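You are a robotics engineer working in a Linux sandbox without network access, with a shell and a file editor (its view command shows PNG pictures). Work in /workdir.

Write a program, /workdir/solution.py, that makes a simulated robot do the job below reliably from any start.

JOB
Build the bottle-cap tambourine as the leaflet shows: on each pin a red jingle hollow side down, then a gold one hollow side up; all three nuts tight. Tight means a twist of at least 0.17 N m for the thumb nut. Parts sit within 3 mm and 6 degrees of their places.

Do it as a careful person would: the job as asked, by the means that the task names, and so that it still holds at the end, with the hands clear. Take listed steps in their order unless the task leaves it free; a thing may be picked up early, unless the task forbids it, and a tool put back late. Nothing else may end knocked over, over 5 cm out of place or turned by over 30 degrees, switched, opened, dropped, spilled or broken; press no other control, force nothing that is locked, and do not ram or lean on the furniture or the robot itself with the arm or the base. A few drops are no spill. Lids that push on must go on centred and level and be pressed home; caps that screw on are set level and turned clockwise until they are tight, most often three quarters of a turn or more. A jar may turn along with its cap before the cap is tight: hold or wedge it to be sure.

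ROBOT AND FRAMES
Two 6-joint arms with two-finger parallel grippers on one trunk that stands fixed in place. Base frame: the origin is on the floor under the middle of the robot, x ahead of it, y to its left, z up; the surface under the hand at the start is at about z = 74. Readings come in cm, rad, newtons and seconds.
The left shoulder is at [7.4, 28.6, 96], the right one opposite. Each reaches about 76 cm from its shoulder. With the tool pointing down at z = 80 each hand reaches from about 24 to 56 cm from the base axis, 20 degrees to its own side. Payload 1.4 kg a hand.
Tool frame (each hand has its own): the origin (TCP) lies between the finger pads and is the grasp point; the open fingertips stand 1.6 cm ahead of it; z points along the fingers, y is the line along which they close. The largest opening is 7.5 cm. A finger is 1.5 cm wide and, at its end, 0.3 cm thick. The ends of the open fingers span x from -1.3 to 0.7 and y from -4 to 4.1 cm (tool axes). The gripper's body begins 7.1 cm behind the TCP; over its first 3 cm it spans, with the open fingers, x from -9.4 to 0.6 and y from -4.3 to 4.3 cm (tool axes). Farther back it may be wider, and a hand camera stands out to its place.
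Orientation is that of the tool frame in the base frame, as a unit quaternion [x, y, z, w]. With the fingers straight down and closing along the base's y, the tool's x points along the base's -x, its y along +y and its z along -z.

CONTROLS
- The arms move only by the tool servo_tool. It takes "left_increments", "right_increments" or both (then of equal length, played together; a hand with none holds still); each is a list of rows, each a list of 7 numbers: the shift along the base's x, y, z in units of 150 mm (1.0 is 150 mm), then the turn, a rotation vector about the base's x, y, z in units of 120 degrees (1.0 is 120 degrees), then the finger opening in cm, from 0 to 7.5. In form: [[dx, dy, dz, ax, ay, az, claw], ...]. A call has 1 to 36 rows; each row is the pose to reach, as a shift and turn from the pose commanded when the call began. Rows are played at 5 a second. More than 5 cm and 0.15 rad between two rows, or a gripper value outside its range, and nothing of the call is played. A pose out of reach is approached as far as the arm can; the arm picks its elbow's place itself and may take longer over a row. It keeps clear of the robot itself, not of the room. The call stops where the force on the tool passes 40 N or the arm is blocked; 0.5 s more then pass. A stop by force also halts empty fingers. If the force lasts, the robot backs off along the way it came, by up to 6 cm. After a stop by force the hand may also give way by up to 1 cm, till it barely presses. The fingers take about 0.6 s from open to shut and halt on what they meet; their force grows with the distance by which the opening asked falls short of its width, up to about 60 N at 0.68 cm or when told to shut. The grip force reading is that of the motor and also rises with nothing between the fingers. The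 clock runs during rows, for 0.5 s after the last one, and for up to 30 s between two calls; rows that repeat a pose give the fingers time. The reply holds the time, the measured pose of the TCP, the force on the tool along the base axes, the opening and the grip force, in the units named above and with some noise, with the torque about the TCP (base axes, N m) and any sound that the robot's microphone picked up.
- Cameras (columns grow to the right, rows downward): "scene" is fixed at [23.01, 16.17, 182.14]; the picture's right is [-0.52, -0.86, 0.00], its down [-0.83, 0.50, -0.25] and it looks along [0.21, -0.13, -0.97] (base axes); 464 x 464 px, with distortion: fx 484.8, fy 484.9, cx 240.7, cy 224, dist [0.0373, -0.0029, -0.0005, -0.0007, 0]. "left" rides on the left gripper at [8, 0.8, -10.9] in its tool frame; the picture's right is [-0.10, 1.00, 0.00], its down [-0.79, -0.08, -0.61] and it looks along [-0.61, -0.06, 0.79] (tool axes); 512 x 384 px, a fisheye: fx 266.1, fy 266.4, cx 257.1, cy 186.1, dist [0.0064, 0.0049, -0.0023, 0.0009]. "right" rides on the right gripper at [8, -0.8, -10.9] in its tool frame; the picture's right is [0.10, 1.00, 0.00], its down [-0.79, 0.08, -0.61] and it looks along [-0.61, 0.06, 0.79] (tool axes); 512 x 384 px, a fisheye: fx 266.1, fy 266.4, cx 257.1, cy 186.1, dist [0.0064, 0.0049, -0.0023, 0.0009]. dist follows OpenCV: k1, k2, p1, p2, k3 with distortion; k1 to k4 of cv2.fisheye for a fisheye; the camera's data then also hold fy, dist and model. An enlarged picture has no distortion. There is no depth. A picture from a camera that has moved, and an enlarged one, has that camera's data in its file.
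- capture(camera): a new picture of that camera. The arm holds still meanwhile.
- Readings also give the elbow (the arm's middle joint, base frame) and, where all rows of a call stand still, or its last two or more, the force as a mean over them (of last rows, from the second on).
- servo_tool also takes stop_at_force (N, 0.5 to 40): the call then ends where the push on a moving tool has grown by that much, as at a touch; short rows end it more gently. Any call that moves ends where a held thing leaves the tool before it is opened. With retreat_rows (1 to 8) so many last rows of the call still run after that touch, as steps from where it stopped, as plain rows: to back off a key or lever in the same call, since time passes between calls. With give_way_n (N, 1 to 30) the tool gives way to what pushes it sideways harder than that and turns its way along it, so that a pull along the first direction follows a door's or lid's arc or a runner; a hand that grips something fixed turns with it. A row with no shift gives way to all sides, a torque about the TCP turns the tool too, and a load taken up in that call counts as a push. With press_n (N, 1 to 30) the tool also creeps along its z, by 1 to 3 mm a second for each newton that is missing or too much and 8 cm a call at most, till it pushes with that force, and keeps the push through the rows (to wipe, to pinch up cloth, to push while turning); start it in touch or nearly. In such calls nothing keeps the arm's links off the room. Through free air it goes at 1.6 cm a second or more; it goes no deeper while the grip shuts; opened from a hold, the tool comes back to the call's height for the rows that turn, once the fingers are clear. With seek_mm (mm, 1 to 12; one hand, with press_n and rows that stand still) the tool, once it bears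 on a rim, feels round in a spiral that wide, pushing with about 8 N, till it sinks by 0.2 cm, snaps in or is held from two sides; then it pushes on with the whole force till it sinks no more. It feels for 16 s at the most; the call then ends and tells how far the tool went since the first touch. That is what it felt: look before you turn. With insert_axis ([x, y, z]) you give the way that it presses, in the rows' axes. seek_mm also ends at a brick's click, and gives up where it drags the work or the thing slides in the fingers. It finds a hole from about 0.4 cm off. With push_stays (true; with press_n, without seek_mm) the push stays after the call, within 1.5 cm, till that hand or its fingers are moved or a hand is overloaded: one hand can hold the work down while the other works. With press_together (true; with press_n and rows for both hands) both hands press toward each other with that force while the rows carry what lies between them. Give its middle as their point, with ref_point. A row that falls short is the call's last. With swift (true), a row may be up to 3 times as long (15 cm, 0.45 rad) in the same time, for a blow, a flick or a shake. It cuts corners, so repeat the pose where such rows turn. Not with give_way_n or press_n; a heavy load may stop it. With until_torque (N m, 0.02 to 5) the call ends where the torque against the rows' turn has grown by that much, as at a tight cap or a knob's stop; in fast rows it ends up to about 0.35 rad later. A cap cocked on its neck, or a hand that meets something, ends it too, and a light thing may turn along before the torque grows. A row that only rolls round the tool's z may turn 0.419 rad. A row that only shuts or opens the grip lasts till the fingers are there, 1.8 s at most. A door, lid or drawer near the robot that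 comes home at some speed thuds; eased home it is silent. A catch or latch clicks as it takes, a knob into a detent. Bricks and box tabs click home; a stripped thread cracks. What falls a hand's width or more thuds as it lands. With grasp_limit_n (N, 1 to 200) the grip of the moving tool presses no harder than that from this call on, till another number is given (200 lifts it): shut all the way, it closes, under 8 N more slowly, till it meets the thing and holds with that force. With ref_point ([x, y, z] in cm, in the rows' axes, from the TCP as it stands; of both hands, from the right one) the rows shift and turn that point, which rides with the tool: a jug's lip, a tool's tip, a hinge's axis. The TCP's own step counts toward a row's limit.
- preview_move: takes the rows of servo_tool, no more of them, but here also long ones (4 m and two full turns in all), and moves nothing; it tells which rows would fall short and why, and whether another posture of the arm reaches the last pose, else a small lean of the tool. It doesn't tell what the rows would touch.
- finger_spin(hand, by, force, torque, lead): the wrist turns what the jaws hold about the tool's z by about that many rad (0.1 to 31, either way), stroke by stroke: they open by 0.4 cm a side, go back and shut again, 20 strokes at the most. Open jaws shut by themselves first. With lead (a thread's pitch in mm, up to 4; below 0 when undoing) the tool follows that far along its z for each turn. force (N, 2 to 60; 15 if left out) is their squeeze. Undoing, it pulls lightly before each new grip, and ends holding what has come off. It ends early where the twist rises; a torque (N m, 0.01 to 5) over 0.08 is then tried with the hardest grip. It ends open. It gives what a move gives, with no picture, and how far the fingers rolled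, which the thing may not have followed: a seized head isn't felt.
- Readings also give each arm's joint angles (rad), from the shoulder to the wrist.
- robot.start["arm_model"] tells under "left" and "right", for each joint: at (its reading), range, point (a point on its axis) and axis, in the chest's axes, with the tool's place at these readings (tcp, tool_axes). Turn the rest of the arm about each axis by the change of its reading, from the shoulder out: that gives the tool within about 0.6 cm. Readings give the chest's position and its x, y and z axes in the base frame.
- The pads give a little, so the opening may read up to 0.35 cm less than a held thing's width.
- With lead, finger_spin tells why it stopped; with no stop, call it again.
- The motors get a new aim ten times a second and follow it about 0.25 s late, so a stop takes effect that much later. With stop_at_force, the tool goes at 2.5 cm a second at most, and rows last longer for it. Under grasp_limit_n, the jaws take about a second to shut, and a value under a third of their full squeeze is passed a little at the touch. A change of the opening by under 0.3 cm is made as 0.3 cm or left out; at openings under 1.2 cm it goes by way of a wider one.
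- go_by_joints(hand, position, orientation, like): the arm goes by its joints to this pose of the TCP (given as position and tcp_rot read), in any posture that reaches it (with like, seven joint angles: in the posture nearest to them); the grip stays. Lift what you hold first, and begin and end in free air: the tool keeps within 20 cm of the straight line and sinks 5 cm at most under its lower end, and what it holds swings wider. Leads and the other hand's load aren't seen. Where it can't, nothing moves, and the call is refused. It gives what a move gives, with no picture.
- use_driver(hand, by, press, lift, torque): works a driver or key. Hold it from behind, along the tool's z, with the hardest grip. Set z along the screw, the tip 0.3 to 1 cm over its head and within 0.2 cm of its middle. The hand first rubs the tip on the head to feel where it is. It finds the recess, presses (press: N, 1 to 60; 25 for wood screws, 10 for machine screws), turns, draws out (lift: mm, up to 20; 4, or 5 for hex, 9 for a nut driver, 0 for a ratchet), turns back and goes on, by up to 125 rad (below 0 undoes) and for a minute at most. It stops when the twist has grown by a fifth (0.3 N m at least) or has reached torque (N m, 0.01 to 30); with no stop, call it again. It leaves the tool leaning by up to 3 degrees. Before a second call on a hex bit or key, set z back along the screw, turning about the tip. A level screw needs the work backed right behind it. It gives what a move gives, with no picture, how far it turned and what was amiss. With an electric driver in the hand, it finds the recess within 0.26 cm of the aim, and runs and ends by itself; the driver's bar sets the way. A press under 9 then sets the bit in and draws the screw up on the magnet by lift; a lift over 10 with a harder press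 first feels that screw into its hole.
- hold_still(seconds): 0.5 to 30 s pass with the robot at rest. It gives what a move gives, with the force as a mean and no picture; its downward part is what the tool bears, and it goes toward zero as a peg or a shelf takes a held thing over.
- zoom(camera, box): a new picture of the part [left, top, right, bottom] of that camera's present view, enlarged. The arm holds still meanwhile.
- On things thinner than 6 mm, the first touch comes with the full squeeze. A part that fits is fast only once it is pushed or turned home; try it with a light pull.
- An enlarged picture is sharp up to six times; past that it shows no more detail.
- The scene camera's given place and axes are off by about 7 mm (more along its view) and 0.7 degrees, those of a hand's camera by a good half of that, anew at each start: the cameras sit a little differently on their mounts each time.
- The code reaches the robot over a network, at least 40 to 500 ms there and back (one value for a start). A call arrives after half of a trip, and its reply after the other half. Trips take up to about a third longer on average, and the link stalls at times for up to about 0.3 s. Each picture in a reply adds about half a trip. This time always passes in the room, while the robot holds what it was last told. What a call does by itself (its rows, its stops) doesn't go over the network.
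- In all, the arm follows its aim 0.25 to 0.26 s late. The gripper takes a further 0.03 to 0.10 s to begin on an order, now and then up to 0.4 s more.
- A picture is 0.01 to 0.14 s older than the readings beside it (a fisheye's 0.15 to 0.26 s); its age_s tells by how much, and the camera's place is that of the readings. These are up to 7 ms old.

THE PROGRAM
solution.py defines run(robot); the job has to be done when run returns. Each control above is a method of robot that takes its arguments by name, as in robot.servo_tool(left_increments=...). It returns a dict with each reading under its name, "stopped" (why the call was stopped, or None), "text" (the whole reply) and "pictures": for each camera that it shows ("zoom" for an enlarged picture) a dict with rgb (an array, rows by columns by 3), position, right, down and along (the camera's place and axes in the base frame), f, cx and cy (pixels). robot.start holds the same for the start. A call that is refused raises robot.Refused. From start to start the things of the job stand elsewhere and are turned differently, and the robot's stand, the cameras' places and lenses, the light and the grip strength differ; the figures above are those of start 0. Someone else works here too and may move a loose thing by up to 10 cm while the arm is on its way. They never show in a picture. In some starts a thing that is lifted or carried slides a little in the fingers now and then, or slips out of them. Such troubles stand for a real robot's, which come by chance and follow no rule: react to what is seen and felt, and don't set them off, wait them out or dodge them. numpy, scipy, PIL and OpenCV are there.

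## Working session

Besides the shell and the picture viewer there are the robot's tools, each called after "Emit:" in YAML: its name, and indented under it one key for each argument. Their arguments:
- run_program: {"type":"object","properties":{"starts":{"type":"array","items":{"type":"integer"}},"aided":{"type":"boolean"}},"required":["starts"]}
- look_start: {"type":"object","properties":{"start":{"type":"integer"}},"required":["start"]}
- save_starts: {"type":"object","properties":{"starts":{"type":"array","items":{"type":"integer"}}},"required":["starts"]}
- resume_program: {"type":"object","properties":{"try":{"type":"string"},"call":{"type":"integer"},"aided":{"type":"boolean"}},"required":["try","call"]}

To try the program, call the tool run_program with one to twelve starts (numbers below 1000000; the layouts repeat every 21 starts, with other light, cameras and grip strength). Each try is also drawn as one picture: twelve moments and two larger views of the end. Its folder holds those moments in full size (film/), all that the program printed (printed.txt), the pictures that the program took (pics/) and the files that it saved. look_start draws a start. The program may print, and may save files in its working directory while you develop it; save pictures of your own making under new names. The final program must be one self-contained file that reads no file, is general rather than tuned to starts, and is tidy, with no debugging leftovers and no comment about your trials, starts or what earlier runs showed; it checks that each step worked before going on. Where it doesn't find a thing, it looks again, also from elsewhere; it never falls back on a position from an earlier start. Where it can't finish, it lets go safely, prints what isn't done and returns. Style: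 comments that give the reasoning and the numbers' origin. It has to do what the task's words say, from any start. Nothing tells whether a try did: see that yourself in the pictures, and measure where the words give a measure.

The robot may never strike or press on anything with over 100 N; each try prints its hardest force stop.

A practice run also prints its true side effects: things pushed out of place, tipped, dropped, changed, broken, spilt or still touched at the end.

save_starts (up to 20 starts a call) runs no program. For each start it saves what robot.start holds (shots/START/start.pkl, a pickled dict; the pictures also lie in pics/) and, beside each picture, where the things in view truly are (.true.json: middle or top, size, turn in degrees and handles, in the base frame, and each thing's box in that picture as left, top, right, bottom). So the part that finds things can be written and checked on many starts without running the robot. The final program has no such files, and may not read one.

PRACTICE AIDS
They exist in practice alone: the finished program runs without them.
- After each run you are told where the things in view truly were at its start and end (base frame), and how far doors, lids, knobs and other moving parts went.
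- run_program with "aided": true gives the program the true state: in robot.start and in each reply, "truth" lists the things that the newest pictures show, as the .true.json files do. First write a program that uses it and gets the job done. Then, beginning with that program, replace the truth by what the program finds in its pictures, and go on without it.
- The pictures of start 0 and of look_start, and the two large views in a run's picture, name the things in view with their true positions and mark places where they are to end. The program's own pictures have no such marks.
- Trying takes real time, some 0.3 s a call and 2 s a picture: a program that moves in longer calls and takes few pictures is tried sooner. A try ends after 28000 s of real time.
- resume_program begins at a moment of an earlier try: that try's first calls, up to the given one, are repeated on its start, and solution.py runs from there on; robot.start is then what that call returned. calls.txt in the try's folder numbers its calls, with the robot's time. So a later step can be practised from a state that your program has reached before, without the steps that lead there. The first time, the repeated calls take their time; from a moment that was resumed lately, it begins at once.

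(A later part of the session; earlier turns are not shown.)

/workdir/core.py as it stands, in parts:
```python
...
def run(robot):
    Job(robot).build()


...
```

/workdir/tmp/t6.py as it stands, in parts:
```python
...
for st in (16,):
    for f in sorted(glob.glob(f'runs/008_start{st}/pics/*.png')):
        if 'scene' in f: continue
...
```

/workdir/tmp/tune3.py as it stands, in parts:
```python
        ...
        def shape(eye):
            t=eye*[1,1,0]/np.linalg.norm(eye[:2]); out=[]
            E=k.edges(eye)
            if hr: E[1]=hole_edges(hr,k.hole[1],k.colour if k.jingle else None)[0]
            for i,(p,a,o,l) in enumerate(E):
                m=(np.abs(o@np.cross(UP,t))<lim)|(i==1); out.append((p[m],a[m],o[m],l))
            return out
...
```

Emit:
run_program:
  starts: [137,138,139,140,141,142,143,144,145,146,147,148]

```text
start 137: the program ran to its end; ended at 1905 s after 806 calls; force stops 0; side effects: none; picture: runs/031_start137/film.png
truly, at the start (base frame, cm): pinned hoop middle [52.9, -0.2, 76.6], turned 94.0 degrees; teal hoop middle [42.9, 24.0, 75.9], turned -94.0 degrees; red jingle middle [55.1, -16.7, 76.5], turned -98.0 degrees; gold jingle middle [60.6, -17.5, 77.0], turned -98.0 degrees; red jingle middle [54.4, -21.9, 76.5], turned -75.0 degrees; gold jingle middle [59.9, -22.6, 77.0], turned -75.0 degrees; red jingle middle [53.7, -27.0, 76.5], turned -52.0 degrees; gold jingle middle [59.2, -27.8, 77.0], turned -52.0 degrees; red jingle middle [53.0, -32.2, 76.5], turned -29.0 degrees; gold jingle middle [58.5, -32.9, 77.0], turned -29.0 degrees; red jingle middle [52.3, -37.3, 76.5], turned -6.0 degrees; gold jingle middle [57.8, -38.1, 77.0], turned -6.0 degrees; spacer bead middle [28.5,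 41.1, 75.1], turned 44.0 degrees; spacer bead middle [31.6, 49.5, 75.1], turned 88.0 degrees; spacer bead middle [40.0, 39.1, 75.1], turned 78.0 degrees; thumb nut middle [31.1, -16.8, 74.4], turned 163.0 degrees
truly, at the end (base frame, cm): pinned hoop middle [42.3, -7.5, 76.6], turned -79.0 degrees; teal hoop middle [42.4, -7.4, 77.5], turned 56.0 degrees; red jingle middle [44.0, -15.8, 75.2], turned 118.0 degrees; gold jingle middle [44.0, -15.8, 75.9], turned 118.0 degrees; red jingle middle [49.3, -12.2, 75.2], turned 149.0 degrees; gold jingle middle [49.3, -12.2, 75.9], turned 149.0 degrees; red jingle middle [47.1, -0.5, 75.2], turned 163.0 degrees; gold jingle middle [46.9, -0.5, 75.9], turned 167.0 degrees; red jingle middle [40.7, 0.8, 75.2], turned -176.0 degrees; gold jingle middle [40.7, 0.8, 75.9], turned -171.0 degrees; red jingle middle [34.1, -9.1, 75.2], turned -139.0 degrees; gold jingle middle [34.1, -9.1, 75.9], turned -139.0 degrees; spacer bead middle [50.5, -6.0, 76.0], turned 163.0 degrees; spacer bead middle [35.5, -2.7, 76.0], turned 167.0 degrees; spacer bead middle [37.6, -14.3, 76.0], turned -145.0 degrees; thumb nut middle [35.5, -2.8, 78.4], turned -151.0 degrees
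Trouble: stopped in row 8 (left hand): the held thing left the tool; the commanded pose is now the measured one
The tambourine is built, with all three nuts tight.

start 138: the program ran to its end; ended at 1458 s after 751 calls; force stops 0; side effects: none; picture: runs/031_start138/film.png
truly, at the start (base frame, cm): pinned hoop middle [54.0, 1.6, 76.6], turned -92.0 degrees; teal hoop middle [61.2, 29.4, 75.9], turned -86.0 degrees; red jingle middle [49.9, -19.1, 76.5], turned -65.0 degrees; gold jingle middle [55.0, -16.7, 77.0], turned -65.0 degrees; red jingle middle [52.2, -23.8, 76.5], turned -42.0 degrees; gold jingle middle [57.2, -21.4, 77.0], turned -42.0 degrees; red jingle middle [54.4, -28.5, 76.5], turned -19.0 degrees; gold jingle middle [59.4, -26.1, 77.0], turned -19.0 degrees; red jingle middle [56.6, -33.2, 76.5], turned 4.0 degrees; gold jingle middle [61.7, -30.8, 77.0], turned 4.0 degrees; red jingle middle [58.9, -37.9, 76.5], turned 27.0 degrees; gold jingle middle [63.9, -35.5, 77.0], turned 27.0 degrees; spacer bead middle [45.3, 28.3, 75.1], turned -90.0 degrees; spacer bead middle [37.6, 31.9, 75.1], turned 87.0 degrees; spacer bead middle [34.7, 22.6, 75.1], turned 139.0 degrees; thumb nut middle [37.4, -13.0, 74.4], turned -124.0 degrees
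truly, at the end (base frame, cm): pinned hoop middle [41.8, -3.4, 76.6], turned 146.0 degrees; teal hoop middle [41.8, -3.3, 77.5], turned 145.0 degrees; red jingle middle [34.9, 1.4, 75.2], turned -174.0 degrees; gold jingle middle [34.9, 1.4, 75.9], turned -173.0 degrees; red jingle middle [33.6, -4.9, 75.2], turned -144.0 degrees; gold jingle middle [33.6, -4.9, 75.9], turned -144.0 degrees; red jingle middle [43.2, -11.7, 75.2], turned -47.0 degrees; gold jingle middle [43.3, -11.7, 75.9], turned -107.0 degrees; red jingle middle [48.6, -8.2, 75.2], turned -72.0 degrees; gold jingle middle [48.6, -8.2, 75.9], turned -72.0 degrees; red jingle middle [46.5, 3.5, 75.2], turned -42.0 degrees; gold jingle middle [46.5, 3.5, 75.9], turned -42.0 degrees; spacer bead middle [37.1, -10.2, 76.0], turned 114.0 degrees; spacer bead middle [49.9, -1.9, 76.0], turned -78.0 degrees; spacer bead middle [40.3, 4.8, 76.0], turned -5.0 degrees; thumb nut middle [40.3, 4.7, 78.4], turned -162.0 degrees
The tambourine is built, with all three nuts tight.

start 139: the program ran to its end; ended at 1431 s after 753 calls; force stops 0; side effects: none; picture: runs/031_start139/film.png
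truly, at the start (base frame, cm): pinned hoop middle [48.6, 0.6, 76.6], turned -91.0 degrees; teal hoop middle [47.6, 25.9, 75.9], turned -116.0 degrees; red jingle middle [45.4, -15.1, 76.5], turned -94.0 degrees; gold jingle middle [51.0, -15.5, 77.0], turned -94.0 degrees; red jingle middle [45.1, -20.3, 76.5], turned -71.0 degrees; gold jingle middle [50.7, -20.6, 77.0], turned -71.0 degrees; red jingle middle [44.8, -25.5, 76.5], turned -48.0 degrees; gold jingle middle [50.4, -25.8, 77.0], turned -48.0 degrees; red jingle middle [44.4, -30.7, 76.5], turned -25.0 degrees; gold jingle middle [50.0, -31.0, 77.0], turned -25.0 degrees; red jingle middle [44.1, -35.8, 76.5], turned -2.0 degrees; gold jingle middle [49.7, -36.2, 77.0], turned -2.0 degrees; spacer bead middle [31.4, 32.9, 75.1], turned -91.0 degrees; spacer bead middle [27.6, 40.6, 75.1], turned -84.0 degrees; spacer bead middle [33.6, -3.6, 75.1], turned 38.0 degrees; thumb nut middle [34.5, 9.2, 74.4], turned 88.0 degrees
truly, at the end (base frame, cm): pinned hoop middle [41.5, -3.4, 76.6], turned 133.0 degrees; teal hoop middle [41.5, -3.3, 77.5], turned 88.0 degrees; red jingle middle [35.8, 2.7, 75.2], turned 143.0 degrees; gold jingle middle [35.8, 2.7, 75.9], turned 143.0 degrees; red jingle middle [33.1, -3.1, 75.2], turned 168.0 degrees; gold jingle middle [33.1, -3.1, 75.9], turned 170.0 degrees; red jingle middle [41.2, -11.8, 75.2], turned -94.0 degrees; gold jingle middle [41.2, -11.8, 75.9], turned -147.0 degrees; red jingle middle [47.1, -9.6, 75.2], turned -118.0 degrees; gold jingle middle [47.1, -9.6, 75.9], turned -111.0 degrees; red jingle middle [47.7, 2.3, 75.2], turned -83.0 degrees; gold jingle middle [47.7, 2.3, 75.9], turned -83.0 degrees; spacer bead middle [35.3, -9.0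, 76.0], turned 91.0 degrees; spacer bead middle [49.7, -3.8, 76.0], turned 72.0 degrees; spacer bead middle [41.9, 4.9, 76.0], turned -115.0 degrees; thumb nut middle [41.8, 4.9, 78.4], turned 17.0 degrees
The tambourine is built, with all three nuts tight.

start 140: the program ran to its end; ended at 1585 s after 744 calls; force stops 0; side effects: none; picture: runs/031_start140/film.png
truly, at the start (base frame, cm): pinned hoop middle [60.2, 6.4, 76.6], turned 36.0 degrees; teal hoop middle [63.0, 34.7, 75.9], turned -81.0 degrees; red jingle middle [47.3, -13.3, 76.5], turned -87.0 degrees; gold jingle middle [52.9, -13.0, 77.0], turned -87.0 degrees; red jingle middle [47.6, -18.5, 76.5], turned -64.0 degrees; gold jingle middle [53.2, -18.2, 77.0], turned -64.0 degrees; red jingle middle [47.8, -23.7, 76.5], turned -41.0 degrees; gold jingle middle [53.4, -23.4, 77.0], turned -41.0 degrees; red jingle middle [48.1, -28.9, 76.5], turned -18.0 degrees; gold jingle middle [53.7, -28.6, 77.0], turned -18.0 degrees; red jingle middle [48.4, -34.1, 76.5], turned 5.0 degrees; gold jingle middle [53.9, -33.8, 77.0], turned 5.0 degrees; spacer bead middle [47.4, 25.2, 75.1], turned -162.0 degrees; spacer bead middle [40.2, 45.3, 75.1], turned 80.0 degrees; spacer bead middle [40.8, 18.8, 75.1], turned 120.0 degrees; thumb nut middle [62.8, -40.3, 74.4], turned -172.0 degrees
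truly, at the end (base frame, cm): pinned hoop middle [44.1, -0.6, 76.6], turned 150.0 degrees; teal hoop middle [44.1, -0.5, 77.5], turned 14.0 degrees; red jingle middle [36.9, 3.4, 75.2], turned 47.0 degrees; red jingle middle [36.1, -2.9, 75.2], turned 52.0 degrees; gold jingle middle [36.1, -2.9, 75.9], turned 83.0 degrees; red jingle middle [46.3, -8.7, 75.2], turned 110.0 degrees; gold jingle middle [46.1, -8.8, 75.9], turned 110.0 degrees; red jingle middle [51.3, -4.9, 75.2], turned 133.0 degrees; gold jingle middle [51.2, -4.9, 75.9], turned 133.0 degrees; red jingle middle [48.2, 6.6, 75.2], turned 155.0 degrees; gold jingle middle [48.2, 6.6, 75.9], turned 155.0 degrees; spacer bead middle [39.9, -7.7, 76.0], turned -72.0 degrees; spacer bead middle [52.2, 1.6, 76.0], turned 121.0 degrees; spacer bead middle [42.0, 7.5, 76.0], turned -140.0 degrees; thumb nut middle [39.9, -7.8, 78.4], turned -34.0 degrees; thumb nut middle [42.0, 7.4, 78.4], turned -77.0 degrees
The tambourine is built, with all three nuts tight.

start 141: the program ran to its end; ended at 1435 s after 748 calls; force stops 0; side effects: none; picture: runs/031_start141/film.png
truly, at the start (base frame, cm): pinned hoop middle [55.6, -3.4, 76.6], turned 7.0 degrees; teal hoop middle [52.3, 24.1, 75.9], turned -91.0 degrees; red jingle middle [45.7, -27.7, 76.5], turned -88.0 degrees; gold jingle middle [51.3, -27.5, 77.0], turned -88.0 degrees; red jingle middle [45.9, -32.9, 76.5], turned -65.0 degrees; gold jingle middle [51.5, -32.7, 77.0], turned -65.0 degrees; red jingle middle [46.0, -38.1, 76.5], turned -42.0 degrees; gold jingle middle [51.6, -37.9, 77.0], turned -42.0 degrees; red jingle middle [46.2, -43.3, 76.5], turned -19.0 degrees; gold jingle middle [51.8, -43.1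, 77.0], turned -19.0 degrees; red jingle middle [46.4, -48.5, 76.5], turned 4.0 degrees; gold jingle middle [52.0, -48.3, 77.0], turned 4.0 degrees; spacer bead middle [30.1, 15.8, 75.1], turned -116.0 degrees; spacer bead middle [36.1, -3.1, 75.1], turned 140.0 degrees; spacer bead middle [30.4, 28.5, 75.1], turned 165.0 degrees; thumb nut middle [39.2, -16.2, 74.4], turned 34.0 degrees
truly, at the end (base frame, cm): pinned hoop middle [39.0, -8.4, 76.6], turned 133.0 degrees; teal hoop middle [39.0, -8.3, 77.5], turned -2.0 degrees; red jingle middle [33.2, -2.3, 75.2], turned 65.0 degrees; gold jingle middle [33.3, -2.4, 75.9], turned 65.0 degrees; red jingle middle [30.6, -8.2, 75.2], turned 101.0 degrees; gold jingle middle [30.8, -8.2, 75.9], turned 104.0 degrees; red jingle middle [38.8, -16.8, 75.2], turned 139.0 degrees; gold jingle middle [38.8, -16.8, 75.9], turned 139.0 degrees; red jingle middle [44.8, -14.4, 75.2], turned 166.0 degrees; gold jingle middle [44.8, -14.4, 75.9], turned 161.0 degrees; red jingle middle [45.0, -2.6, 75.2], turned 177.0 degrees; gold jingle middle [45.1, -2.7, 75.9], turned 174.0 degrees; spacer bead middle [32.9, -14.0, 76.0], turned 8.0 degrees; spacer bead middle [39.2, 0.0, 76.0], turned -98.0 degrees; spacer bead middle [47.2, -8.6, 76.0], turned -119.0 degrees; thumb nut middle [47.3, -8.7, 78.4], turned -121.0 degrees
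The tambourine is built, with all three nuts tight.

start 142: the program ran to its end; ended at 1632 s after 809 calls; force stops 0; side effects: none; picture: runs/031_start142/film.png
truly, at the start (base frame, cm): pinned hoop middle [52.6, -11.0, 76.6], turned -80.0 degrees; teal hoop middle [65.0, 21.1, 75.9], turned -98.0 degrees; red jingle middle [46.2, -31.3, 76.5], turned -95.0 degrees; gold jingle middle [51.7, -31.7, 77.0], turned -95.0 degrees; red jingle middle [45.7, -36.5, 76.5], turned -72.0 degrees; gold jingle middle [51.3, -36.9, 77.0], turned -72.0 degrees; red jingle middle [45.3, -41.7, 76.5], turned -49.0 degrees; gold jingle middle [50.9, -42.1, 77.0], turned -49.0 degrees; red jingle middle [44.9, -46.8, 76.5], turned -26.0 degrees; gold jingle middle [50.5, -47.3, 77.0], turned -26.0 degrees; red jingle middle [44.5, -52.0, 76.5], turned -3.0 degrees; gold jingle middle [50.0, -52.5, 77.0], turned -3.0 degrees; spacer bead middle [49.2, 12.0, 75.1], turned 8.0 degrees; spacer bead middle [56.6, 4.6, 75.1], turned 17.0 degrees; spacer bead middle [39.0, 30.6, 75.1], turned -43.0 degrees; thumb nut middle [71.6, -53.1, 74.4], turned 56.0 degrees
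truly, at the end (base frame, cm): pinned hoop middle [42.1, -9.3, 76.6], turned 141.0 degrees; teal hoop middle [42.2, -9.3, 77.5], turned 96.0 degrees; red jingle middle [35.6, -4.1, 75.2], turned 149.0 degrees; gold jingle middle [35.6, -4.1, 75.9], turned 149.0 degrees; red jingle middle [33.8, -10.2, 75.2], turned 177.0 degrees; gold jingle middle [33.8, -10.2, 75.9], turned 177.0 degrees; red jingle middle [42.9, -17.6, 75.2], turned -139.0 degrees; gold jingle middle [42.9, -17.6, 75.9], turned -139.0 degrees; red jingle middle [48.6, -14.6, 75.2], turned -104.0 degrees; gold jingle middle [48.6, -14.6, 75.9], turned -103.0 degrees; red jingle middle [47.3, -2.8, 75.2], turned -77.0 degrees; gold jingle middle [47.3, -2.8, 75.9], turned -77.0 degrees; spacer bead middle [36.8, -15.7, 76.0], turned -150.0 degrees; spacer bead middle [41.2, -1.0, 76.0], turned -149.0 degrees; spacer bead middle [50.3, -8.5, 76.0], turned 164.0 degrees; thumb nut middle [36.9, -15.7, 78.4], turned -167.0 degrees
Trouble: stopped in row 6 (left hand): the held thing left the tool; the commanded pose is now the measured one
The tambourine is built, with all three nuts tight.

start 143: the program ran to its end; ended at 1643 s after 801 calls; force stops 0; side effects: none; picture: runs/031_start143/film.png
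truly, at the start (base frame, cm): pinned hoop middle [44.7, 5.5, 76.6], turned -6.0 degrees; teal hoop middle [49.8, 34.8, 75.9], turned -75.0 degrees; red jingle middle [44.9, -14.7, 76.5], turned -88.0 degrees; gold jingle middle [50.5, -14.4, 77.0], turned -88.0 degrees; red jingle middle [45.1, -19.8, 76.5], turned -65.0 degrees; gold jingle middle [50.7, -19.6, 77.0], turned -65.0 degrees; red jingle middle [45.3, -25.0, 76.5], turned -42.0 degrees; gold jingle middle [50.9, -24.8, 77.0], turned -42.0 degrees; red jingle middle [45.5, -30.2, 76.5], turned -19.0 degrees; gold jingle middle [51.1, -30.0, 77.0], turned -19.0 degrees; red jingle middle [45.7, -35.4, 76.5], turned 4.0 degrees; gold jingle middle [51.3, -35.2, 77.0], turned 4.0 degrees; spacer bead middle [33.5, 29.6, 75.1], turned 3.0 degrees; spacer bead middle [30.8, 21.6, 75.1], turned 179.0 degrees; spacer bead middle [27.3, 26.3, 75.1], turned 147.0 degrees; thumb nut middle [58.4, -39.7, 74.4], turned 119.0 degrees
truly, at the end (base frame, cm): pinned hoop middle [39.4, -2.6, 76.6], turned 148.0 degrees; teal hoop middle [39.4, -2.6, 77.5], turned 58.0 degrees; red jingle middle [32.2, 1.8, 75.2], turned 80.0 degrees; red jingle middle [31.2, -4.5, 75.2], turned 178.0 degrees; gold jingle middle [31.2, -4.5, 75.9], turned 120.0 degrees; red jingle middle [41.2, -10.8, 75.2], turned 158.0 degrees; gold jingle middle [41.3, -10.7, 75.9], turned 161.0 degrees; red jingle middle [46.4, -7.1, 75.2], turned -174.0 degrees; gold jingle middle [46.4, -7.1, 75.9], turned -173.0 degrees; red jingle middle [43.8, 4.4, 75.2], turned -158.0 degrees; gold jingle middle [43.7, 4.4, 75.9], turned -158.0 degrees; spacer bead middle [47.5, -0.8, 76.0], turned 103.0 degrees; spacer bead middle [37.5, 5.6, 76.0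], turned -48.0 degrees; spacer bead middle [35.0, -9.6, 76.0], turned -82.0 degrees; thumb nut middle [35.0, -9.6, 78.4], turned -101.0 degrees; thumb nut middle [47.5, -0.7, 78.4], turned 166.0 degrees
The tambourine is built, with all three nuts tight.

start 144: the program ran to its end; ended at 1526 s after 777 calls; force stops 0; side effects: none; picture: runs/031_start144/film.png
truly, at the start (base frame, cm): pinned hoop middle [55.1, 1.0, 76.6], turned 93.0 degrees; teal hoop middle [62.7, 24.5, 75.9], turned -88.0 degrees; red jingle middle [49.1, -26.3, 76.5], turned -94.0 degrees; gold jingle middle [54.7, -26.8, 77.0], turned -94.0 degrees; red jingle middle [48.7, -31.5, 76.5], turned -71.0 degrees; gold jingle middle [54.3, -32.0, 77.0], turned -71.0 degrees; red jingle middle [48.3, -36.7, 76.5], turned -48.0 degrees; gold jingle middle [53.9, -37.1, 77.0], turned -48.0 degrees; red jingle middle [47.9, -41.9, 76.5], turned -25.0 degrees; gold jingle middle [53.5, -42.3, 77.0], turned -25.0 degrees; red jingle middle [47.5, -47.1, 76.5], turned -2.0 degrees; gold jingle middle [53.1, -47.5, 77.0], turned -2.0 degrees; spacer bead middle [47.7, 27.4, 75.1], turned 119.0 degrees; spacer bead middle [58.3, 42.3, 75.1], turned 68.0 degrees; spacer bead middle [38.6, -13.7, 75.1], turned -43.0 degrees; thumb nut middle [68.4, -13.5, 74.4], turned 124.0 degrees
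truly, at the end (base frame, cm): pinned hoop middle [43.7, -4.9, 76.6], turned -84.0 degrees; teal hoop middle [43.7, -4.9, 77.5], turned 96.0 degrees; red jingle middle [44.5, -13.2, 75.2], turned 126.0 degrees; gold jingle middle [44.5, -13.2, 75.9], turned 126.0 degrees; red jingle middle [50.1, -10.3, 75.2], turned 159.0 degrees; gold jingle middle [50.1, -10.3, 75.9], turned 156.0 degrees; red jingle middle [49.0, 1.5, 75.2], turned 177.0 degrees; gold jingle middle [49.0, 1.5, 75.9], turned 175.0 degrees; red jingle middle [42.8, 3.5, 75.2], turned -161.0 degrees; gold jingle middle [42.8, 3.5, 75.9], turned -161.0 degrees; red jingle middle [35.3, -5.8, 75.2], turned -94.0 degrees; gold jingle middle [35.3, -5.8, 75.9], turned -127.0 degrees; spacer bead middle [51.9, -4.1, 76.0], turned -121.0 degrees; spacer bead middle [37.3, 0.4, 76.0], turned -159.0 degrees; spacer bead middle [38.4, -11.3, 76.0], turned 169.0 degrees; thumb nut middle [38.4, -11.4, 78.4], turned -125.0 degrees
Trouble: no bead is at [47. 28.]
The tambourine is built, with all three nuts tight.

start 145: the program ran to its end; ended at 1600 s after 814 calls; force stops 0; side effects: none; picture: runs/031_start145/film.png
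truly, at the start (base frame, cm): pinned hoop middle [51.5, 3.1, 76.6], turned -66.0 degrees; teal hoop middle [50.8, 37.3, 75.9], turned -74.0 degrees; red jingle middle [47.8, -17.5, 76.5], turned -87.0 degrees; gold jingle middle [53.4, -17.2, 77.0], turned -87.0 degrees; red jingle middle [48.1, -22.7, 76.5], turned -64.0 degrees; gold jingle middle [53.7, -22.4, 77.0], turned -64.0 degrees; red jingle middle [48.4, -27.9, 76.5], turned -41.0 degrees; gold jingle middle [54.0, -27.6, 77.0], turned -41.0 degrees; red jingle middle [48.7, -33.1, 76.5], turned -18.0 degrees; gold jingle middle [54.2, -32.8, 77.0], turned -18.0 degrees; red jingle middle [48.9, -38.2, 76.5], turned 5.0 degrees; gold jingle middle [54.5, -37.9, 77.0], turned 5.0 degrees; spacer bead middle [44.3, 21.5, 75.1], turned 157.0 degrees; spacer bead middle [34.9, 42.8, 75.1], turned 137.0 degrees; spacer bead middle [29.0, 20.0, 75.1], turned -7.0 degrees; thumb nut middle [68.3, -30.4, 74.4], turned 30.0 degrees
truly, at the end (base frame, cm): pinned hoop middle [43.6, -4.8, 76.6], turned 144.0 degrees; teal hoop middle [43.6, -4.8, 77.5], turned 99.0 degrees; red jingle middle [36.8, 0.0, 75.2], turned 131.0 degrees; gold jingle middle [36.8, 0.0, 75.9], turned 131.0 degrees; red jingle middle [35.3, -6.2, 75.2], turned 159.0 degrees; gold jingle middle [35.3, -6.2, 75.9], turned 163.0 degrees; red jingle middle [45.0, -13.1, 75.2], turned -156.0 degrees; gold jingle middle [44.9, -13.2, 75.9], turned -156.0 degrees; red jingle middle [50.4, -9.8, 75.2], turned -124.0 degrees; gold jingle middle [50.4, -9.8, 75.9], turned -124.0 degrees; red jingle middle [48.4, 1.8, 75.2], turned -101.0 degrees; gold jingle middle [48.4, 1.8, 75.9], turned -101.0 degrees; spacer bead middle [42.3, 3.3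, 76.0], turned -30.0 degrees; spacer bead middle [51.8, -3.5, 76.0], turned -86.0 degrees; spacer bead middle [38.8, -11.6, 76.0], turned 170.0 degrees; thumb nut middle [38.8, -11.6, 78.4], turned 155.0 degrees
Trouble: the nut is not in the fingers as it should be
The tambourine is built, with all three nuts tight.

start 146: the program ran to its end; ended at 1897 s after 824 calls; force stops 0; side effects: none; picture: runs/031_start146/film.png
truly, at the start (base frame, cm): pinned hoop middle [47.0, 5.5, 76.6], turned -85.0 degrees; teal hoop middle [47.1, 33.9, 75.9], turned -103.0 degrees; red jingle middle [52.3, -11.3, 76.5], turned -86.0 degrees; gold jingle middle [57.9, -10.9, 77.0], turned -86.0 degrees; red jingle middle [52.7, -16.5, 76.5], turned -63.0 degrees; gold jingle middle [58.3, -16.1, 77.0], turned -63.0 degrees; red jingle middle [53.1, -21.7, 76.5], turned -40.0 degrees; gold jingle middle [58.7, -21.3, 77.0], turned -40.0 degrees; red jingle middle [53.5, -26.9, 76.5], turned -17.0 degrees; gold jingle middle [59.1, -26.5, 77.0], turned -17.0 degrees; red jingle middle [53.9, -32.1, 76.5], turned 6.0 degrees; gold jingle middle [59.5, -31.6, 77.0], turned 6.0 degrees; spacer bead middle [33.5, 10.5, 75.1], turned 175.0 degrees; spacer bead middle [31.2, 53.8, 75.1], turned -74.0 degrees; spacer bead middle [29.2, 43.9, 75.1], turned 24.0 degrees; thumb nut middle [30.4, -30.8, 74.4], turned 147.0 degrees
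truly, at the end (base frame, cm): pinned hoop middle [39.5, -3.4, 76.6], turned 146.0 degrees; teal hoop middle [39.4, -3.3, 77.5], turned 101.0 degrees; red jingle middle [32.5, 1.4, 75.2], turned 154.0 degrees; gold jingle middle [32.5, 1.4, 75.9], turned 158.0 degrees; red jingle middle [31.2, -4.9, 75.2], turned -175.0 degrees; gold jingle middle [31.2, -4.9, 75.9], turned -175.0 degrees; red jingle middle [41.0, -11.5, 75.2], turned 162.0 degrees; gold jingle middle [41.0, -11.6, 75.9], turned -136.0 degrees; red jingle middle [46.2, -8.1, 75.2], turned -96.0 degrees; gold jingle middle [46.2, -8.1, 75.9], turned -100.0 degrees; red jingle middle [44.0, 3.5, 75.2], turned -74.0 degrees; gold jingle middle [44.0, 3.5, 75.9], turned -74.0 degrees; spacer bead middle [37.8, 4.8, 76.0], turned 7.0 degrees; spacer bead middle [47.6, -1.7, 76.0], turned 78.0 degrees; spacer bead middle [34.8, -10.3, 76.0], turned 160.0 degrees; thumb nut middle [34.8, -10.3, 78.4], turned -56.0 degrees
Trouble: stopped in row 5 (right hand): the held thing left the tool; the commanded pose is now the measured one
The tambourine is built, with all three nuts tight.

start 147: the program ran to its end; ended at 1040 s after 516 calls; force stops 0; side effects: none; picture: runs/031_start147/film.png
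truly, at the start (base frame, cm): pinned hoop middle [52.3, 3.3, 76.6], turned -12.0 degrees; teal hoop middle [54.9, 36.7, 75.9], turned -49.0 degrees; red jingle middle [45.5, -17.6, 76.5], turned -87.0 degrees; gold jingle middle [51.1, -17.3, 77.0], turned -87.0 degrees; red jingle middle [45.8, -22.8, 76.5], turned -64.0 degrees; gold jingle middle [51.4, -22.5, 77.0], turned -64.0 degrees; red jingle middle [46.1, -27.9, 76.5], turned -41.0 degrees; gold jingle middle [51.6, -27.7, 77.0], turned -41.0 degrees; red jingle middle [46.3, -33.1, 76.5], turned -18.0 degrees; gold jingle middle [51.9, -32.9, 77.0], turned -18.0 degrees; red jingle middle [46.6, -38.3, 76.5], turned 5.0 degrees; gold jingle middle [52.2, -38.1, 77.0], turned 5.0 degrees; spacer bead middle [38.1, 19.0, 75.1], turned 92.0 degrees; spacer bead middle [33.8, 28.8, 75.1], turned -78.0 degrees; spacer bead middle [29.4, 42.8, 75.1], turned 142.0 degrees; thumb nut middle [59.9, -28.4, 74.4], turned -130.0 degrees
truly, at the end (base frame, cm): pinned hoop middle [45.1, -3.1, 76.6], turned -9.0 degrees; teal hoop middle [54.9, 36.7, 75.9], turned -49.0 degrees; red jingle middle [53.2, -4.5, 75.2], turned -74.0 degrees; gold jingle middle [53.4, -4.4, 75.9], turned -74.0 degrees; red jingle middle [52.0, 1.8, 75.2], turned -96.0 degrees; gold jingle middle [51.9, 1.8, 75.9], turned -39.0 degrees; red jingle middle [40.3, 3.7, 75.2], turned -2.0 degrees; gold jingle middle [40.3, 3.7, 75.9], turned 1.0 degrees; red jingle middle [36.9, -1.7, 75.2], turned 28.0 degrees; gold jingle middle [44.1, -10.5, 76.6], turned 25.0 degrees; red jingle middle [43.8, -11.5, 75.2], turned 47.0 degrees; gold jingle middle [52.1, -38.0, 77.0], turned 5.0 degrees; spacer bead middle [38.1, 19.0, 75.1], turned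 92.0 degrees; spacer bead middle [33.8, 28.8, 75.1], turned -78.0 degrees; spacer bead middle [29.4, 42.8, 75.1], turned 142.0 degrees; thumb nut middle [59.9, -28.4, 74.4], turned -130.0 degrees
Trouble: stopped in row 13 (right hand): the held thing left the tool; the commanded pose is now the measured one
Trouble: no hand can move the gold jingle at [ 44. -14.]
Trouble: no gold jingle stands at [ 58. -30.]
Trouble: no gold jingle stands at [ 31. -14.]
Trouble: no gold jingle stands at [ 33. -24.]
Trouble: no gold jingle stands at [ 34. -28.]
Trouble: no gold jingle stands at [ 34. -28.]
Trouble: no gold jingle stands at [ 33. -24.]
Trouble: no hand can move the gold jingle at [ 44. -14.]
Not done: a gold jingle; a gold jingle; a bead; a bead; a bead; the teal hoop; a nut; tightening a nut; a nut; tightening a nut; a nut; tightening a nut

start 148: the program ran to its end; ended at 1663 s after 787 calls; force stops 0; side effects: none; picture: runs/031_start148/film.png
truly, at the start (base frame, cm): pinned hoop middle [49.0, -9.1, 76.6], turned 162.0 degrees; teal hoop middle [48.3, 18.7, 75.9], turned -93.0 degrees; red jingle middle [44.1, -32.4, 76.5], turned -69.0 degrees; gold jingle middle [49.3, -30.4, 77.0], turned -69.0 degrees; red jingle middle [46.0, -37.2, 76.5], turned -46.0 degrees; gold jingle middle [51.2, -35.2, 77.0], turned -46.0 degrees; red jingle middle [47.9, -42.1, 76.5], turned -23.0 degrees; gold jingle middle [53.1, -40.1, 77.0], turned -23.0 degrees; red jingle middle [49.7, -46.9, 76.5], turned 0.0 degrees; gold jingle middle [55.0, -44.9, 77.0], turned 0.0 degrees; red jingle middle [51.6, -51.8, 76.5], turned 23.0 degrees; gold jingle middle [56.8, -49.8, 77.0], turned 23.0 degrees; spacer bead middle [31.2, 0.9, 75.1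], turned 96.0 degrees; spacer bead middle [26.9, 12.0, 75.1], turned 9.0 degrees; spacer bead middle [29.1, 20.1, 75.1], turned -130.0 degrees; thumb nut middle [25.4, -14.3, 74.4], turned 102.0 degrees
truly, at the end (base frame, cm): pinned hoop middle [42.0, -7.5, 76.6], turned -89.0 degrees; teal hoop middle [42.1, -7.5, 77.5], turned 1.0 degrees; red jingle middle [42.3, -15.8, 75.2], turned 82.0 degrees; gold jingle middle [42.2, -15.8, 75.9], turned 78.0 degrees; red jingle middle [48.0, -13.2, 75.2], turned 76.0 degrees; gold jingle middle [48.0, -13.2, 75.9], turned 101.0 degrees; red jingle middle [47.9, -1.5, 75.2], turned 122.0 degrees; gold jingle middle [47.8, -1.4, 75.9], turned 122.0 degrees; red jingle middle [41.9, 0.8, 75.2], turned 154.0 degrees; gold jingle middle [41.9, 0.8, 75.9], turned 150.0 degrees; red jingle middle [33.7, -7.6, 75.2], turned -164.0 degrees; gold jingle middle [33.7, -7.6, 75.9], turned -167.0 degrees; spacer bead middle [36.3, -13.5, 76.0], turned -133.0 degrees; spacer bead middle [50.3, -7.2, 76.0], turned 66.0 degrees; thumb nut middle [50.3, -7.3, 78.4], turned -25.0 degrees; thumb nut middle [36.0, -1.8, 78.4], turned -36.0 degrees
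Trouble: no nut is at [ 32. -34.]
The tambourine is built, with all three nuts tight.
```

```bash
cd /workdir && ls runs/031_start147 runs/031_start147/film && ls runs/031_start147/pics | wc -l && grep -n "left the tool" runs/031_start147/calls.txt | cut -c1-300; sed -n 1,5p runs/031_start147/calls.txt | cut -c1-300; cat pic.py
```

```text
runs/031_start147:
calls.txt
film
film.png
pics
printed.txt
solution.py

runs/031_start147/film:
00_0s.png
01_44s.png
02_93s.png
03_123s.png
04_176s.png
05_249s.png
06_354s.png
07_493s.png
08_681s.png
09_798s.png
10_937s.png
11_1040s.png
410
1 2.3 s servo_tool
2 6.7 s servo_tool
3 6.8 s capture
4 9.8 s servo_tool
5 9.9 s capture
"""pic.py size cols run:call,call ... : montage of the pictures taken at those calls (run = start number or folder)."""
import sys,glob,cv2,numpy as np
from tape import read,unpack
size,cols=int(sys.argv[1]),int(sys.argv[2]); ims=[]
for a in sys.argv[3:]:
    r,cs=a.split(':'); d='/workdir/runs/'+r if '_' in r else sorted(glob.glob('/workdir/runs/*_start'+r))[-1]; tp=read(d+'/tape.pkl')
    for c in cs.split(','):
        im=next(list(unpack(e[2])['pictures'].values()) for e in tp[int(c):] if e[0] in ('zoom','capture'))[0]['rgb'][...,::-1]; s=size/max(im.shape[:2]); im=cv2.resize(im,None,fx=s,fy=s,interpolation=cv2.INTER_AREA)
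        cv2.putText(im,r[-2:]+':'+c,(3,14),0,0.5,(0,255,0),1); ims.append(im)
h=max(i.shape[0] for i in ims); M=np.zeros((h*((len(ims)+cols-1)//cols),size*cols,3),np.uint8)
for k,i in enumerate(ims): M[k//cols*h:k//cols*h+i.shape[0],k%cols*size:k%cols*size+i.shape[1]]=i
cv2.imwrite('/workdir/tmp/m.png',M)
```

View /workdir/runs/031_start147/film.png

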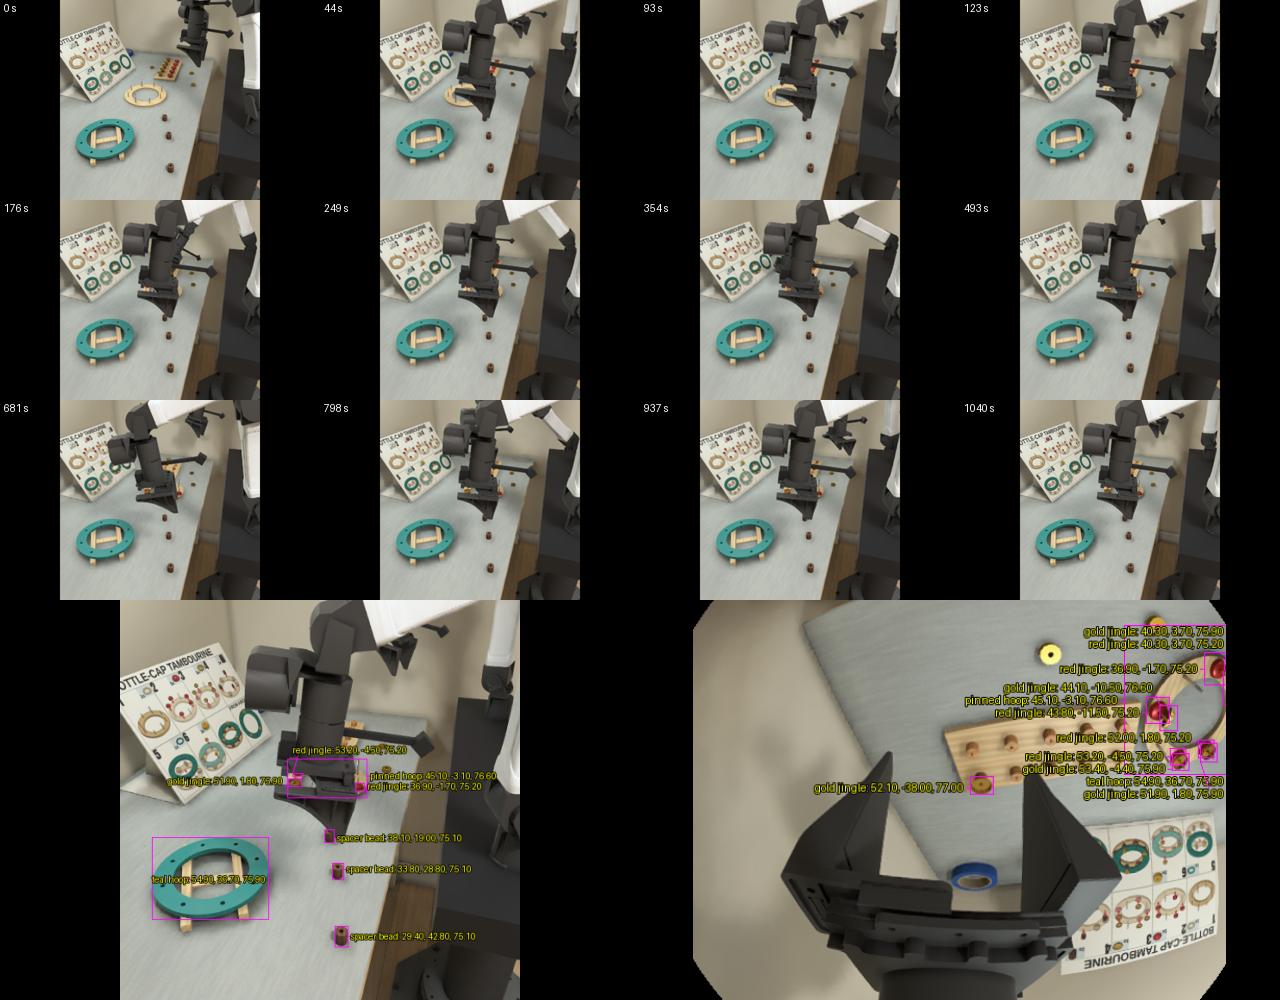

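```bash
cd /workdir && ls runs/031_start147/pics | grep png | tr '\n' ' ' | cut -c1-4000; echo; awk '$2>330 && $2<470' runs/031_start147/calls.txt | tr '\n' ';'
```

```text
000_left.png 000_right.png 000_scene.png 004_left.png 006_left.png 009_left.png 011_left.png 014_left.png 016_left.png 019_zoom.png 021_zoom.png 024_zoom.png 026_zoom.png 030_right.png 033_right.png 035_right.png 038_right.png 040_right.png 043_right.png 045_zoom.png 048_zoom.png 050_zoom.png 053_zoom.png 058_left.png 068_left.png 072_zoom.png 080_zoom.png 081_zoom.png 088_zoom.png 094_zoom.png 097_zoom.png 104_zoom.png 105_zoom.png 109_zoom.png 111_zoom.png 117_zoom.png 119_zoom.png 127_zoom.png 128_zoom.png 132_zoom.png 136_zoom.png 141_zoom.png 144_zoom.png 151_zoom.png 152_zoom.png 155_zoom.png 160_zoom.png 163_zoom.png 169_zoom.png 170_zoom.png 174_zoom.png 176_zoom.png 179_zoom.png 185_zoom.png 187_zoom.png 194_zoom.png 195_zoom.png 201_zoom.png 207_zoom.png 209_zoom.png 216_zoom.png 217_zoom.png 222_zoom.png 227_zoom.png 232_zoom.png 234_zoom.png 241_zoom.png 242_zoom.png 244_zoom.png 249_zoom.png 252_zoom.png 264_left.png 267_left.png 269_left.png 271_left.png 273_left.png 275_left.png 278_right.png 280_right.png 283_right.png 285_right.png 287_right.png 289_right.png 291_zoom.png 293_zoom.png 295_zoom.png 298_zoom.png 301_left.png 303_left.png 305_left.png 307_left.png 309_left.png 312_left.png 315_right.png 317_right.png 319_right.png 321_right.png 323_right.png 325_right.png 327_zoom.png 330_zoom.png 332_zoom.png 334_zoom.png 336_zoom.png 340_left.png 342_left.png 345_left.png 347_left.png 349_left.png 351_left.png 354_right.png 356_right.png 358_right.png 360_right.png 362_right.png 365_right.png 367_zoom.png 369_zoom.png 371_zoom.png 373_zoom.png 376_zoom.png 381_left.png 383_left.png 385_left.png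 387_left.png 389_left.png 391_left.png 394_right.png 396_right.png 398_right.png 400_right.png 402_right.png 405_right.png 407_zoom.png 409_zoom.png 411_zoom.png 413_zoom.png 415_zoom.png 419_left.png 422_left.png 424_left.png 426_left.png 428_left.png 430_left.png 433_right.png 435_right.png 437_right.png 439_right.png 441_right.png 443_right.png 446_zoom.png 448_zoom.png 450_zoom.png 452_zoom.png 454_zoom.png 458_left.png 460_left.png 462_left.png 464_left.png 467_left.png 469_left.png 472_right.png 474_right.png 476_right.png 478_right.png 480_right.png 482_right.png 484_zoom.png 486_zoom.png 488_zoom.png 490_zoom.png 494_zoom.png 498_left.png 500_left.png 502_left.png 504_left.png 506_left.png 508_left.png 511_right.png 513_right.png 515_right.png 517_right.png 520_right.png 522_right.png 524_zoom.png 526_zoom.png 528_zoom.png 530_zoom.png 532_zoom.png 536_left.png 538_left.png 540_left.png 542_left.png 545_left.png 547_left.png 550_right.png 552_right.png 554_right.png 556_right.png 558_right.png 560_right.png 562_zoom.png 564_zoom.png 566_zoom.png 568_zoom.png 

157 330.4 s servo_tool;158 332.4 s servo_tool;159 333.8 s servo_tool;160 337.7 s servo_tool;161 337.8 s zoom;162 337.9 s zoom;163 340.5 s servo_tool;164 342.9 s servo_tool;165 345.3 s servo_tool;166 347.7 s servo_tool;167 350.1 s servo_tool;168 350.2 s zoom;169 353.8 s servo_tool;170 355.0 s servo_tool;171 356.0 s servo_tool;172 357.8 s servo_tool;173 357.9 s zoom;174 364.5 s servo_tool;175 364.6 s zoom;176 367.3 s servo_tool;177 369.5 s servo_tool;178 371.5 s servo_tool;179 372.9 s servo_tool;180 377.6 s servo_tool;181 377.6 s zoom;182 377.9 s zoom;183 380.5 s servo_tool;184 382.9 s servo_tool;185 385.3 s servo_tool;186 387.7 s servo_tool;187 387.8 s zoom;188 390.4 s servo_tool;189 392.8 s servo_tool;190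 395.2 s servo_tool;191 395.3 s zoom;192 398.6 s servo_tool;193 400.1 s servo_tool;194 401.1 s servo_tool;195 402.9 s servo_tool;196 402.9 s zoom;197 410.4 s servo_tool;198 410.5 s zoom;199 413.2 s servo_tool;200 415.4 s servo_tool;201 417.4 s servo_tool;202 418.8 s servo_tool;203 424.0 s servo_tool;204 424.1 s zoom;205 424.3 s zoom;206 426.8 s servo_tool;207 426.9 s zoom;208 430.5 s servo_tool;209 431.7 s servo_tool;210 432.7 s servo_tool;211 434.5 s servo_tool;212 434.6 s zoom;213 443.0 s servo_tool;214 443.1 s zoom;215 445.8 s servo_tool;216 448.0 s servo_tool;217 450.0 s servo_tool;218 451.4 s servo_tool;219 455.6 s servo_tool;220 456.3 s go_by_joints;221 457.1 s servo_tool;222 457.9 s servo_tool;223 458.8 s go_by_joints;224 461.8 s servo_tool;225 465.0 s servo_tool;226 465.1 s capture;227 468.1 s servo_tool;228 468.2 s capture;
```

```bash
cd /workdir && cat > tmp/fp.py <<'EOF'
"""fp.py size cols run:name,name ... : montage of saved pictures of a run."""
import sys,glob,cv2,numpy as np
size,cols=int(sys.argv[1]),int(sys.argv[2]); ims=[]
for a in sys.argv[3:]:
    r,cs=a.split(':'); d=sorted(glob.glob('/workdir/runs/*_start'+r))[-1]
    fs=sorted(glob.glob(d+'/pics/*.png'),key=lambda f:int(f.split('/')[-1].split('_')[0]))
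    for c in cs.split(','):
        f=fs[int(c)] if c[0]=='-' else glob.glob(d+'/pics/%03d_*.png'%int(c))[0]
        im=cv2.imread(f); s=size/max(im.shape[:2]); im=cv2.resize(im,None,fx=s,fy=s,interpolation=cv2.INTER_AREA)
        cv2.putText(im,r+':'+f.split('/')[-1][:-4],(3,14),0,0.5,(0,255,0),1); ims.append(im)
h=max(i.shape[0] for i in ims); M=np.zeros((h*((len(ims)+cols-1)//cols),size*cols,3),np.uint8)
for k,i in enumerate(ims): M[k//cols*h:k//cols*h+i.shape[0],k%cols*size:k%cols*size+i.shape[1]]=i
cv2.imwrite('/workdir/tmp/m.png',M)
EOF
./py tmp/fp.py 450 3 147:252,291,293,295,298,280
```

```text
(no output)
```

View /workdir/tmp/m.png

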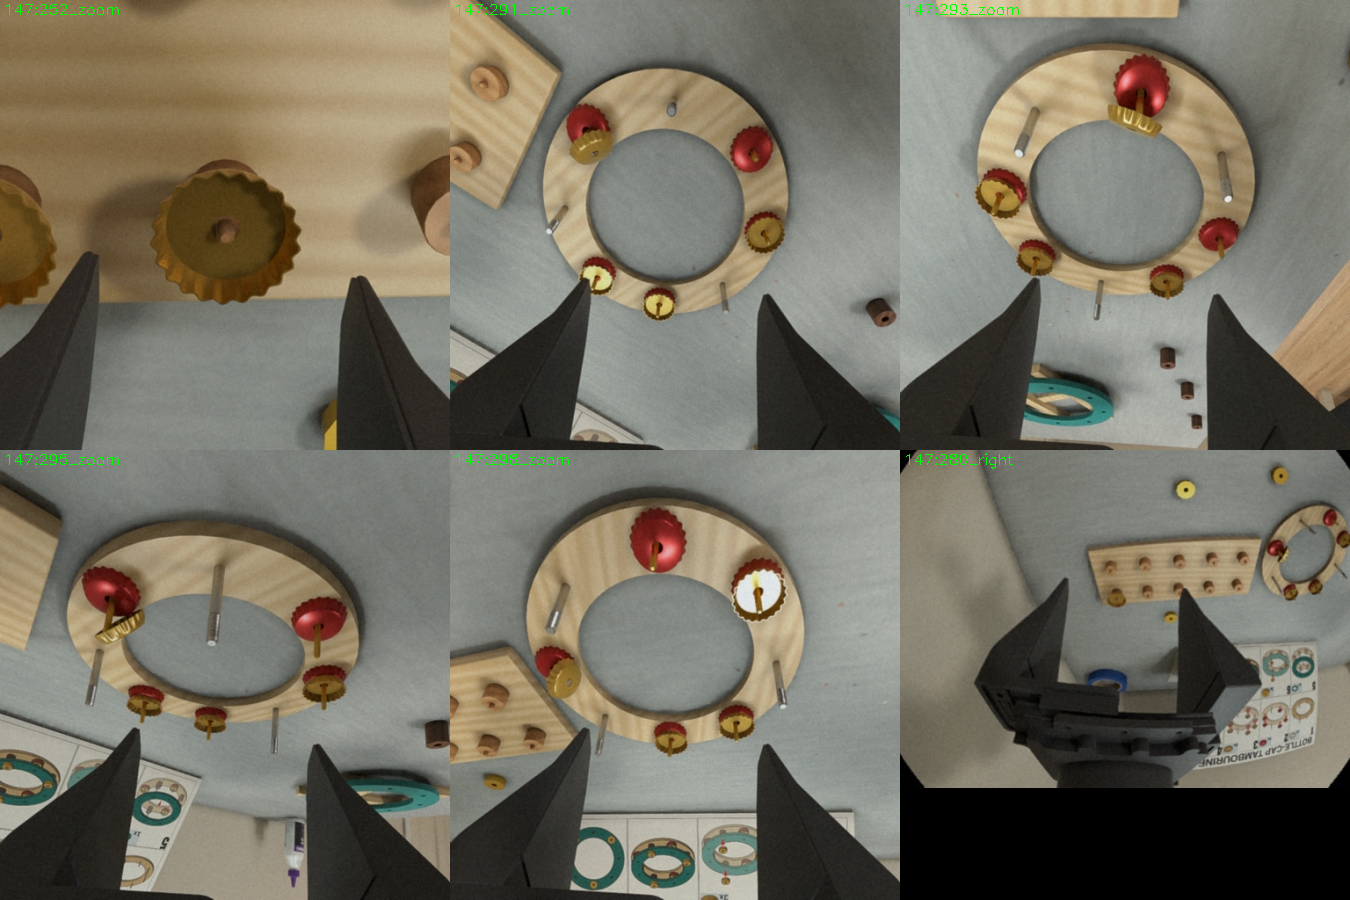

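```bash
cd /workdir && for f in $(grep -l -E "left the tool|not in the fingers" runs/0[12]*/printed.txt runs/030*/printed.txt 2>/dev/null); do echo "== $f"; grep -n -E -B12 "left the tool|not in the fingers" $f | grep -E "from|teal t|slide|TROUBLE" | cut -c1-170 | tail -3; done; ls runs | sed 's/_start.*//' | uniq -c | tr '\n' ' '
```

```text
== runs/030_start119/printed.txt
== runs/030_start123/printed.txt
== runs/030_start125/printed.txt
      1 002       1 003       1 004       3 005       2 006       1 007       2 008       1 009       2 010       2 011       1 012       1 013       1 014       1 015       1 016       1 017       1 018       1 019       1 020       1 021       1 022       1 023      10 024       2 025      12 026      12 027      12 028       8 029      12 030      12 031 
```

```bash
cd /workdir && ./py tmp/fp.py 330 4 137:-1 138:-1 139:-1 140:-1 141:-1 142:-1 143:-1 144:-1 145:-1 146:-1 148:-1; for s in 137 142 145 146; do echo == $s; grep -B4 -A1 -m1 go_by_joints runs/031_start$s/calls.txt | tr '\n' ';'; echo; done
```

```text
== 137
313 787.9 s servo_tool;314 790.2 s servo_tool;315 790.6 s capture;316 794.3 s servo_tool;317 795.5 s go_by_joints;318 796.7 s go_by_joints;
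== 142
289 614.1 s servo_tool;290 615.6 s servo_tool;291 617.2 s servo_tool;292 619.7 s servo_tool;293 620.6 s go_by_joints;294 621.4 s go_by_joints;
== 145

== 146
517 1227.2 s servo_tool;518 1229.6 s servo_tool;519 1231.3 s servo_tool;520 1233.4 s servo_tool;521 1234.5 s go_by_joints;522 1235.8 s servo_tool;
```

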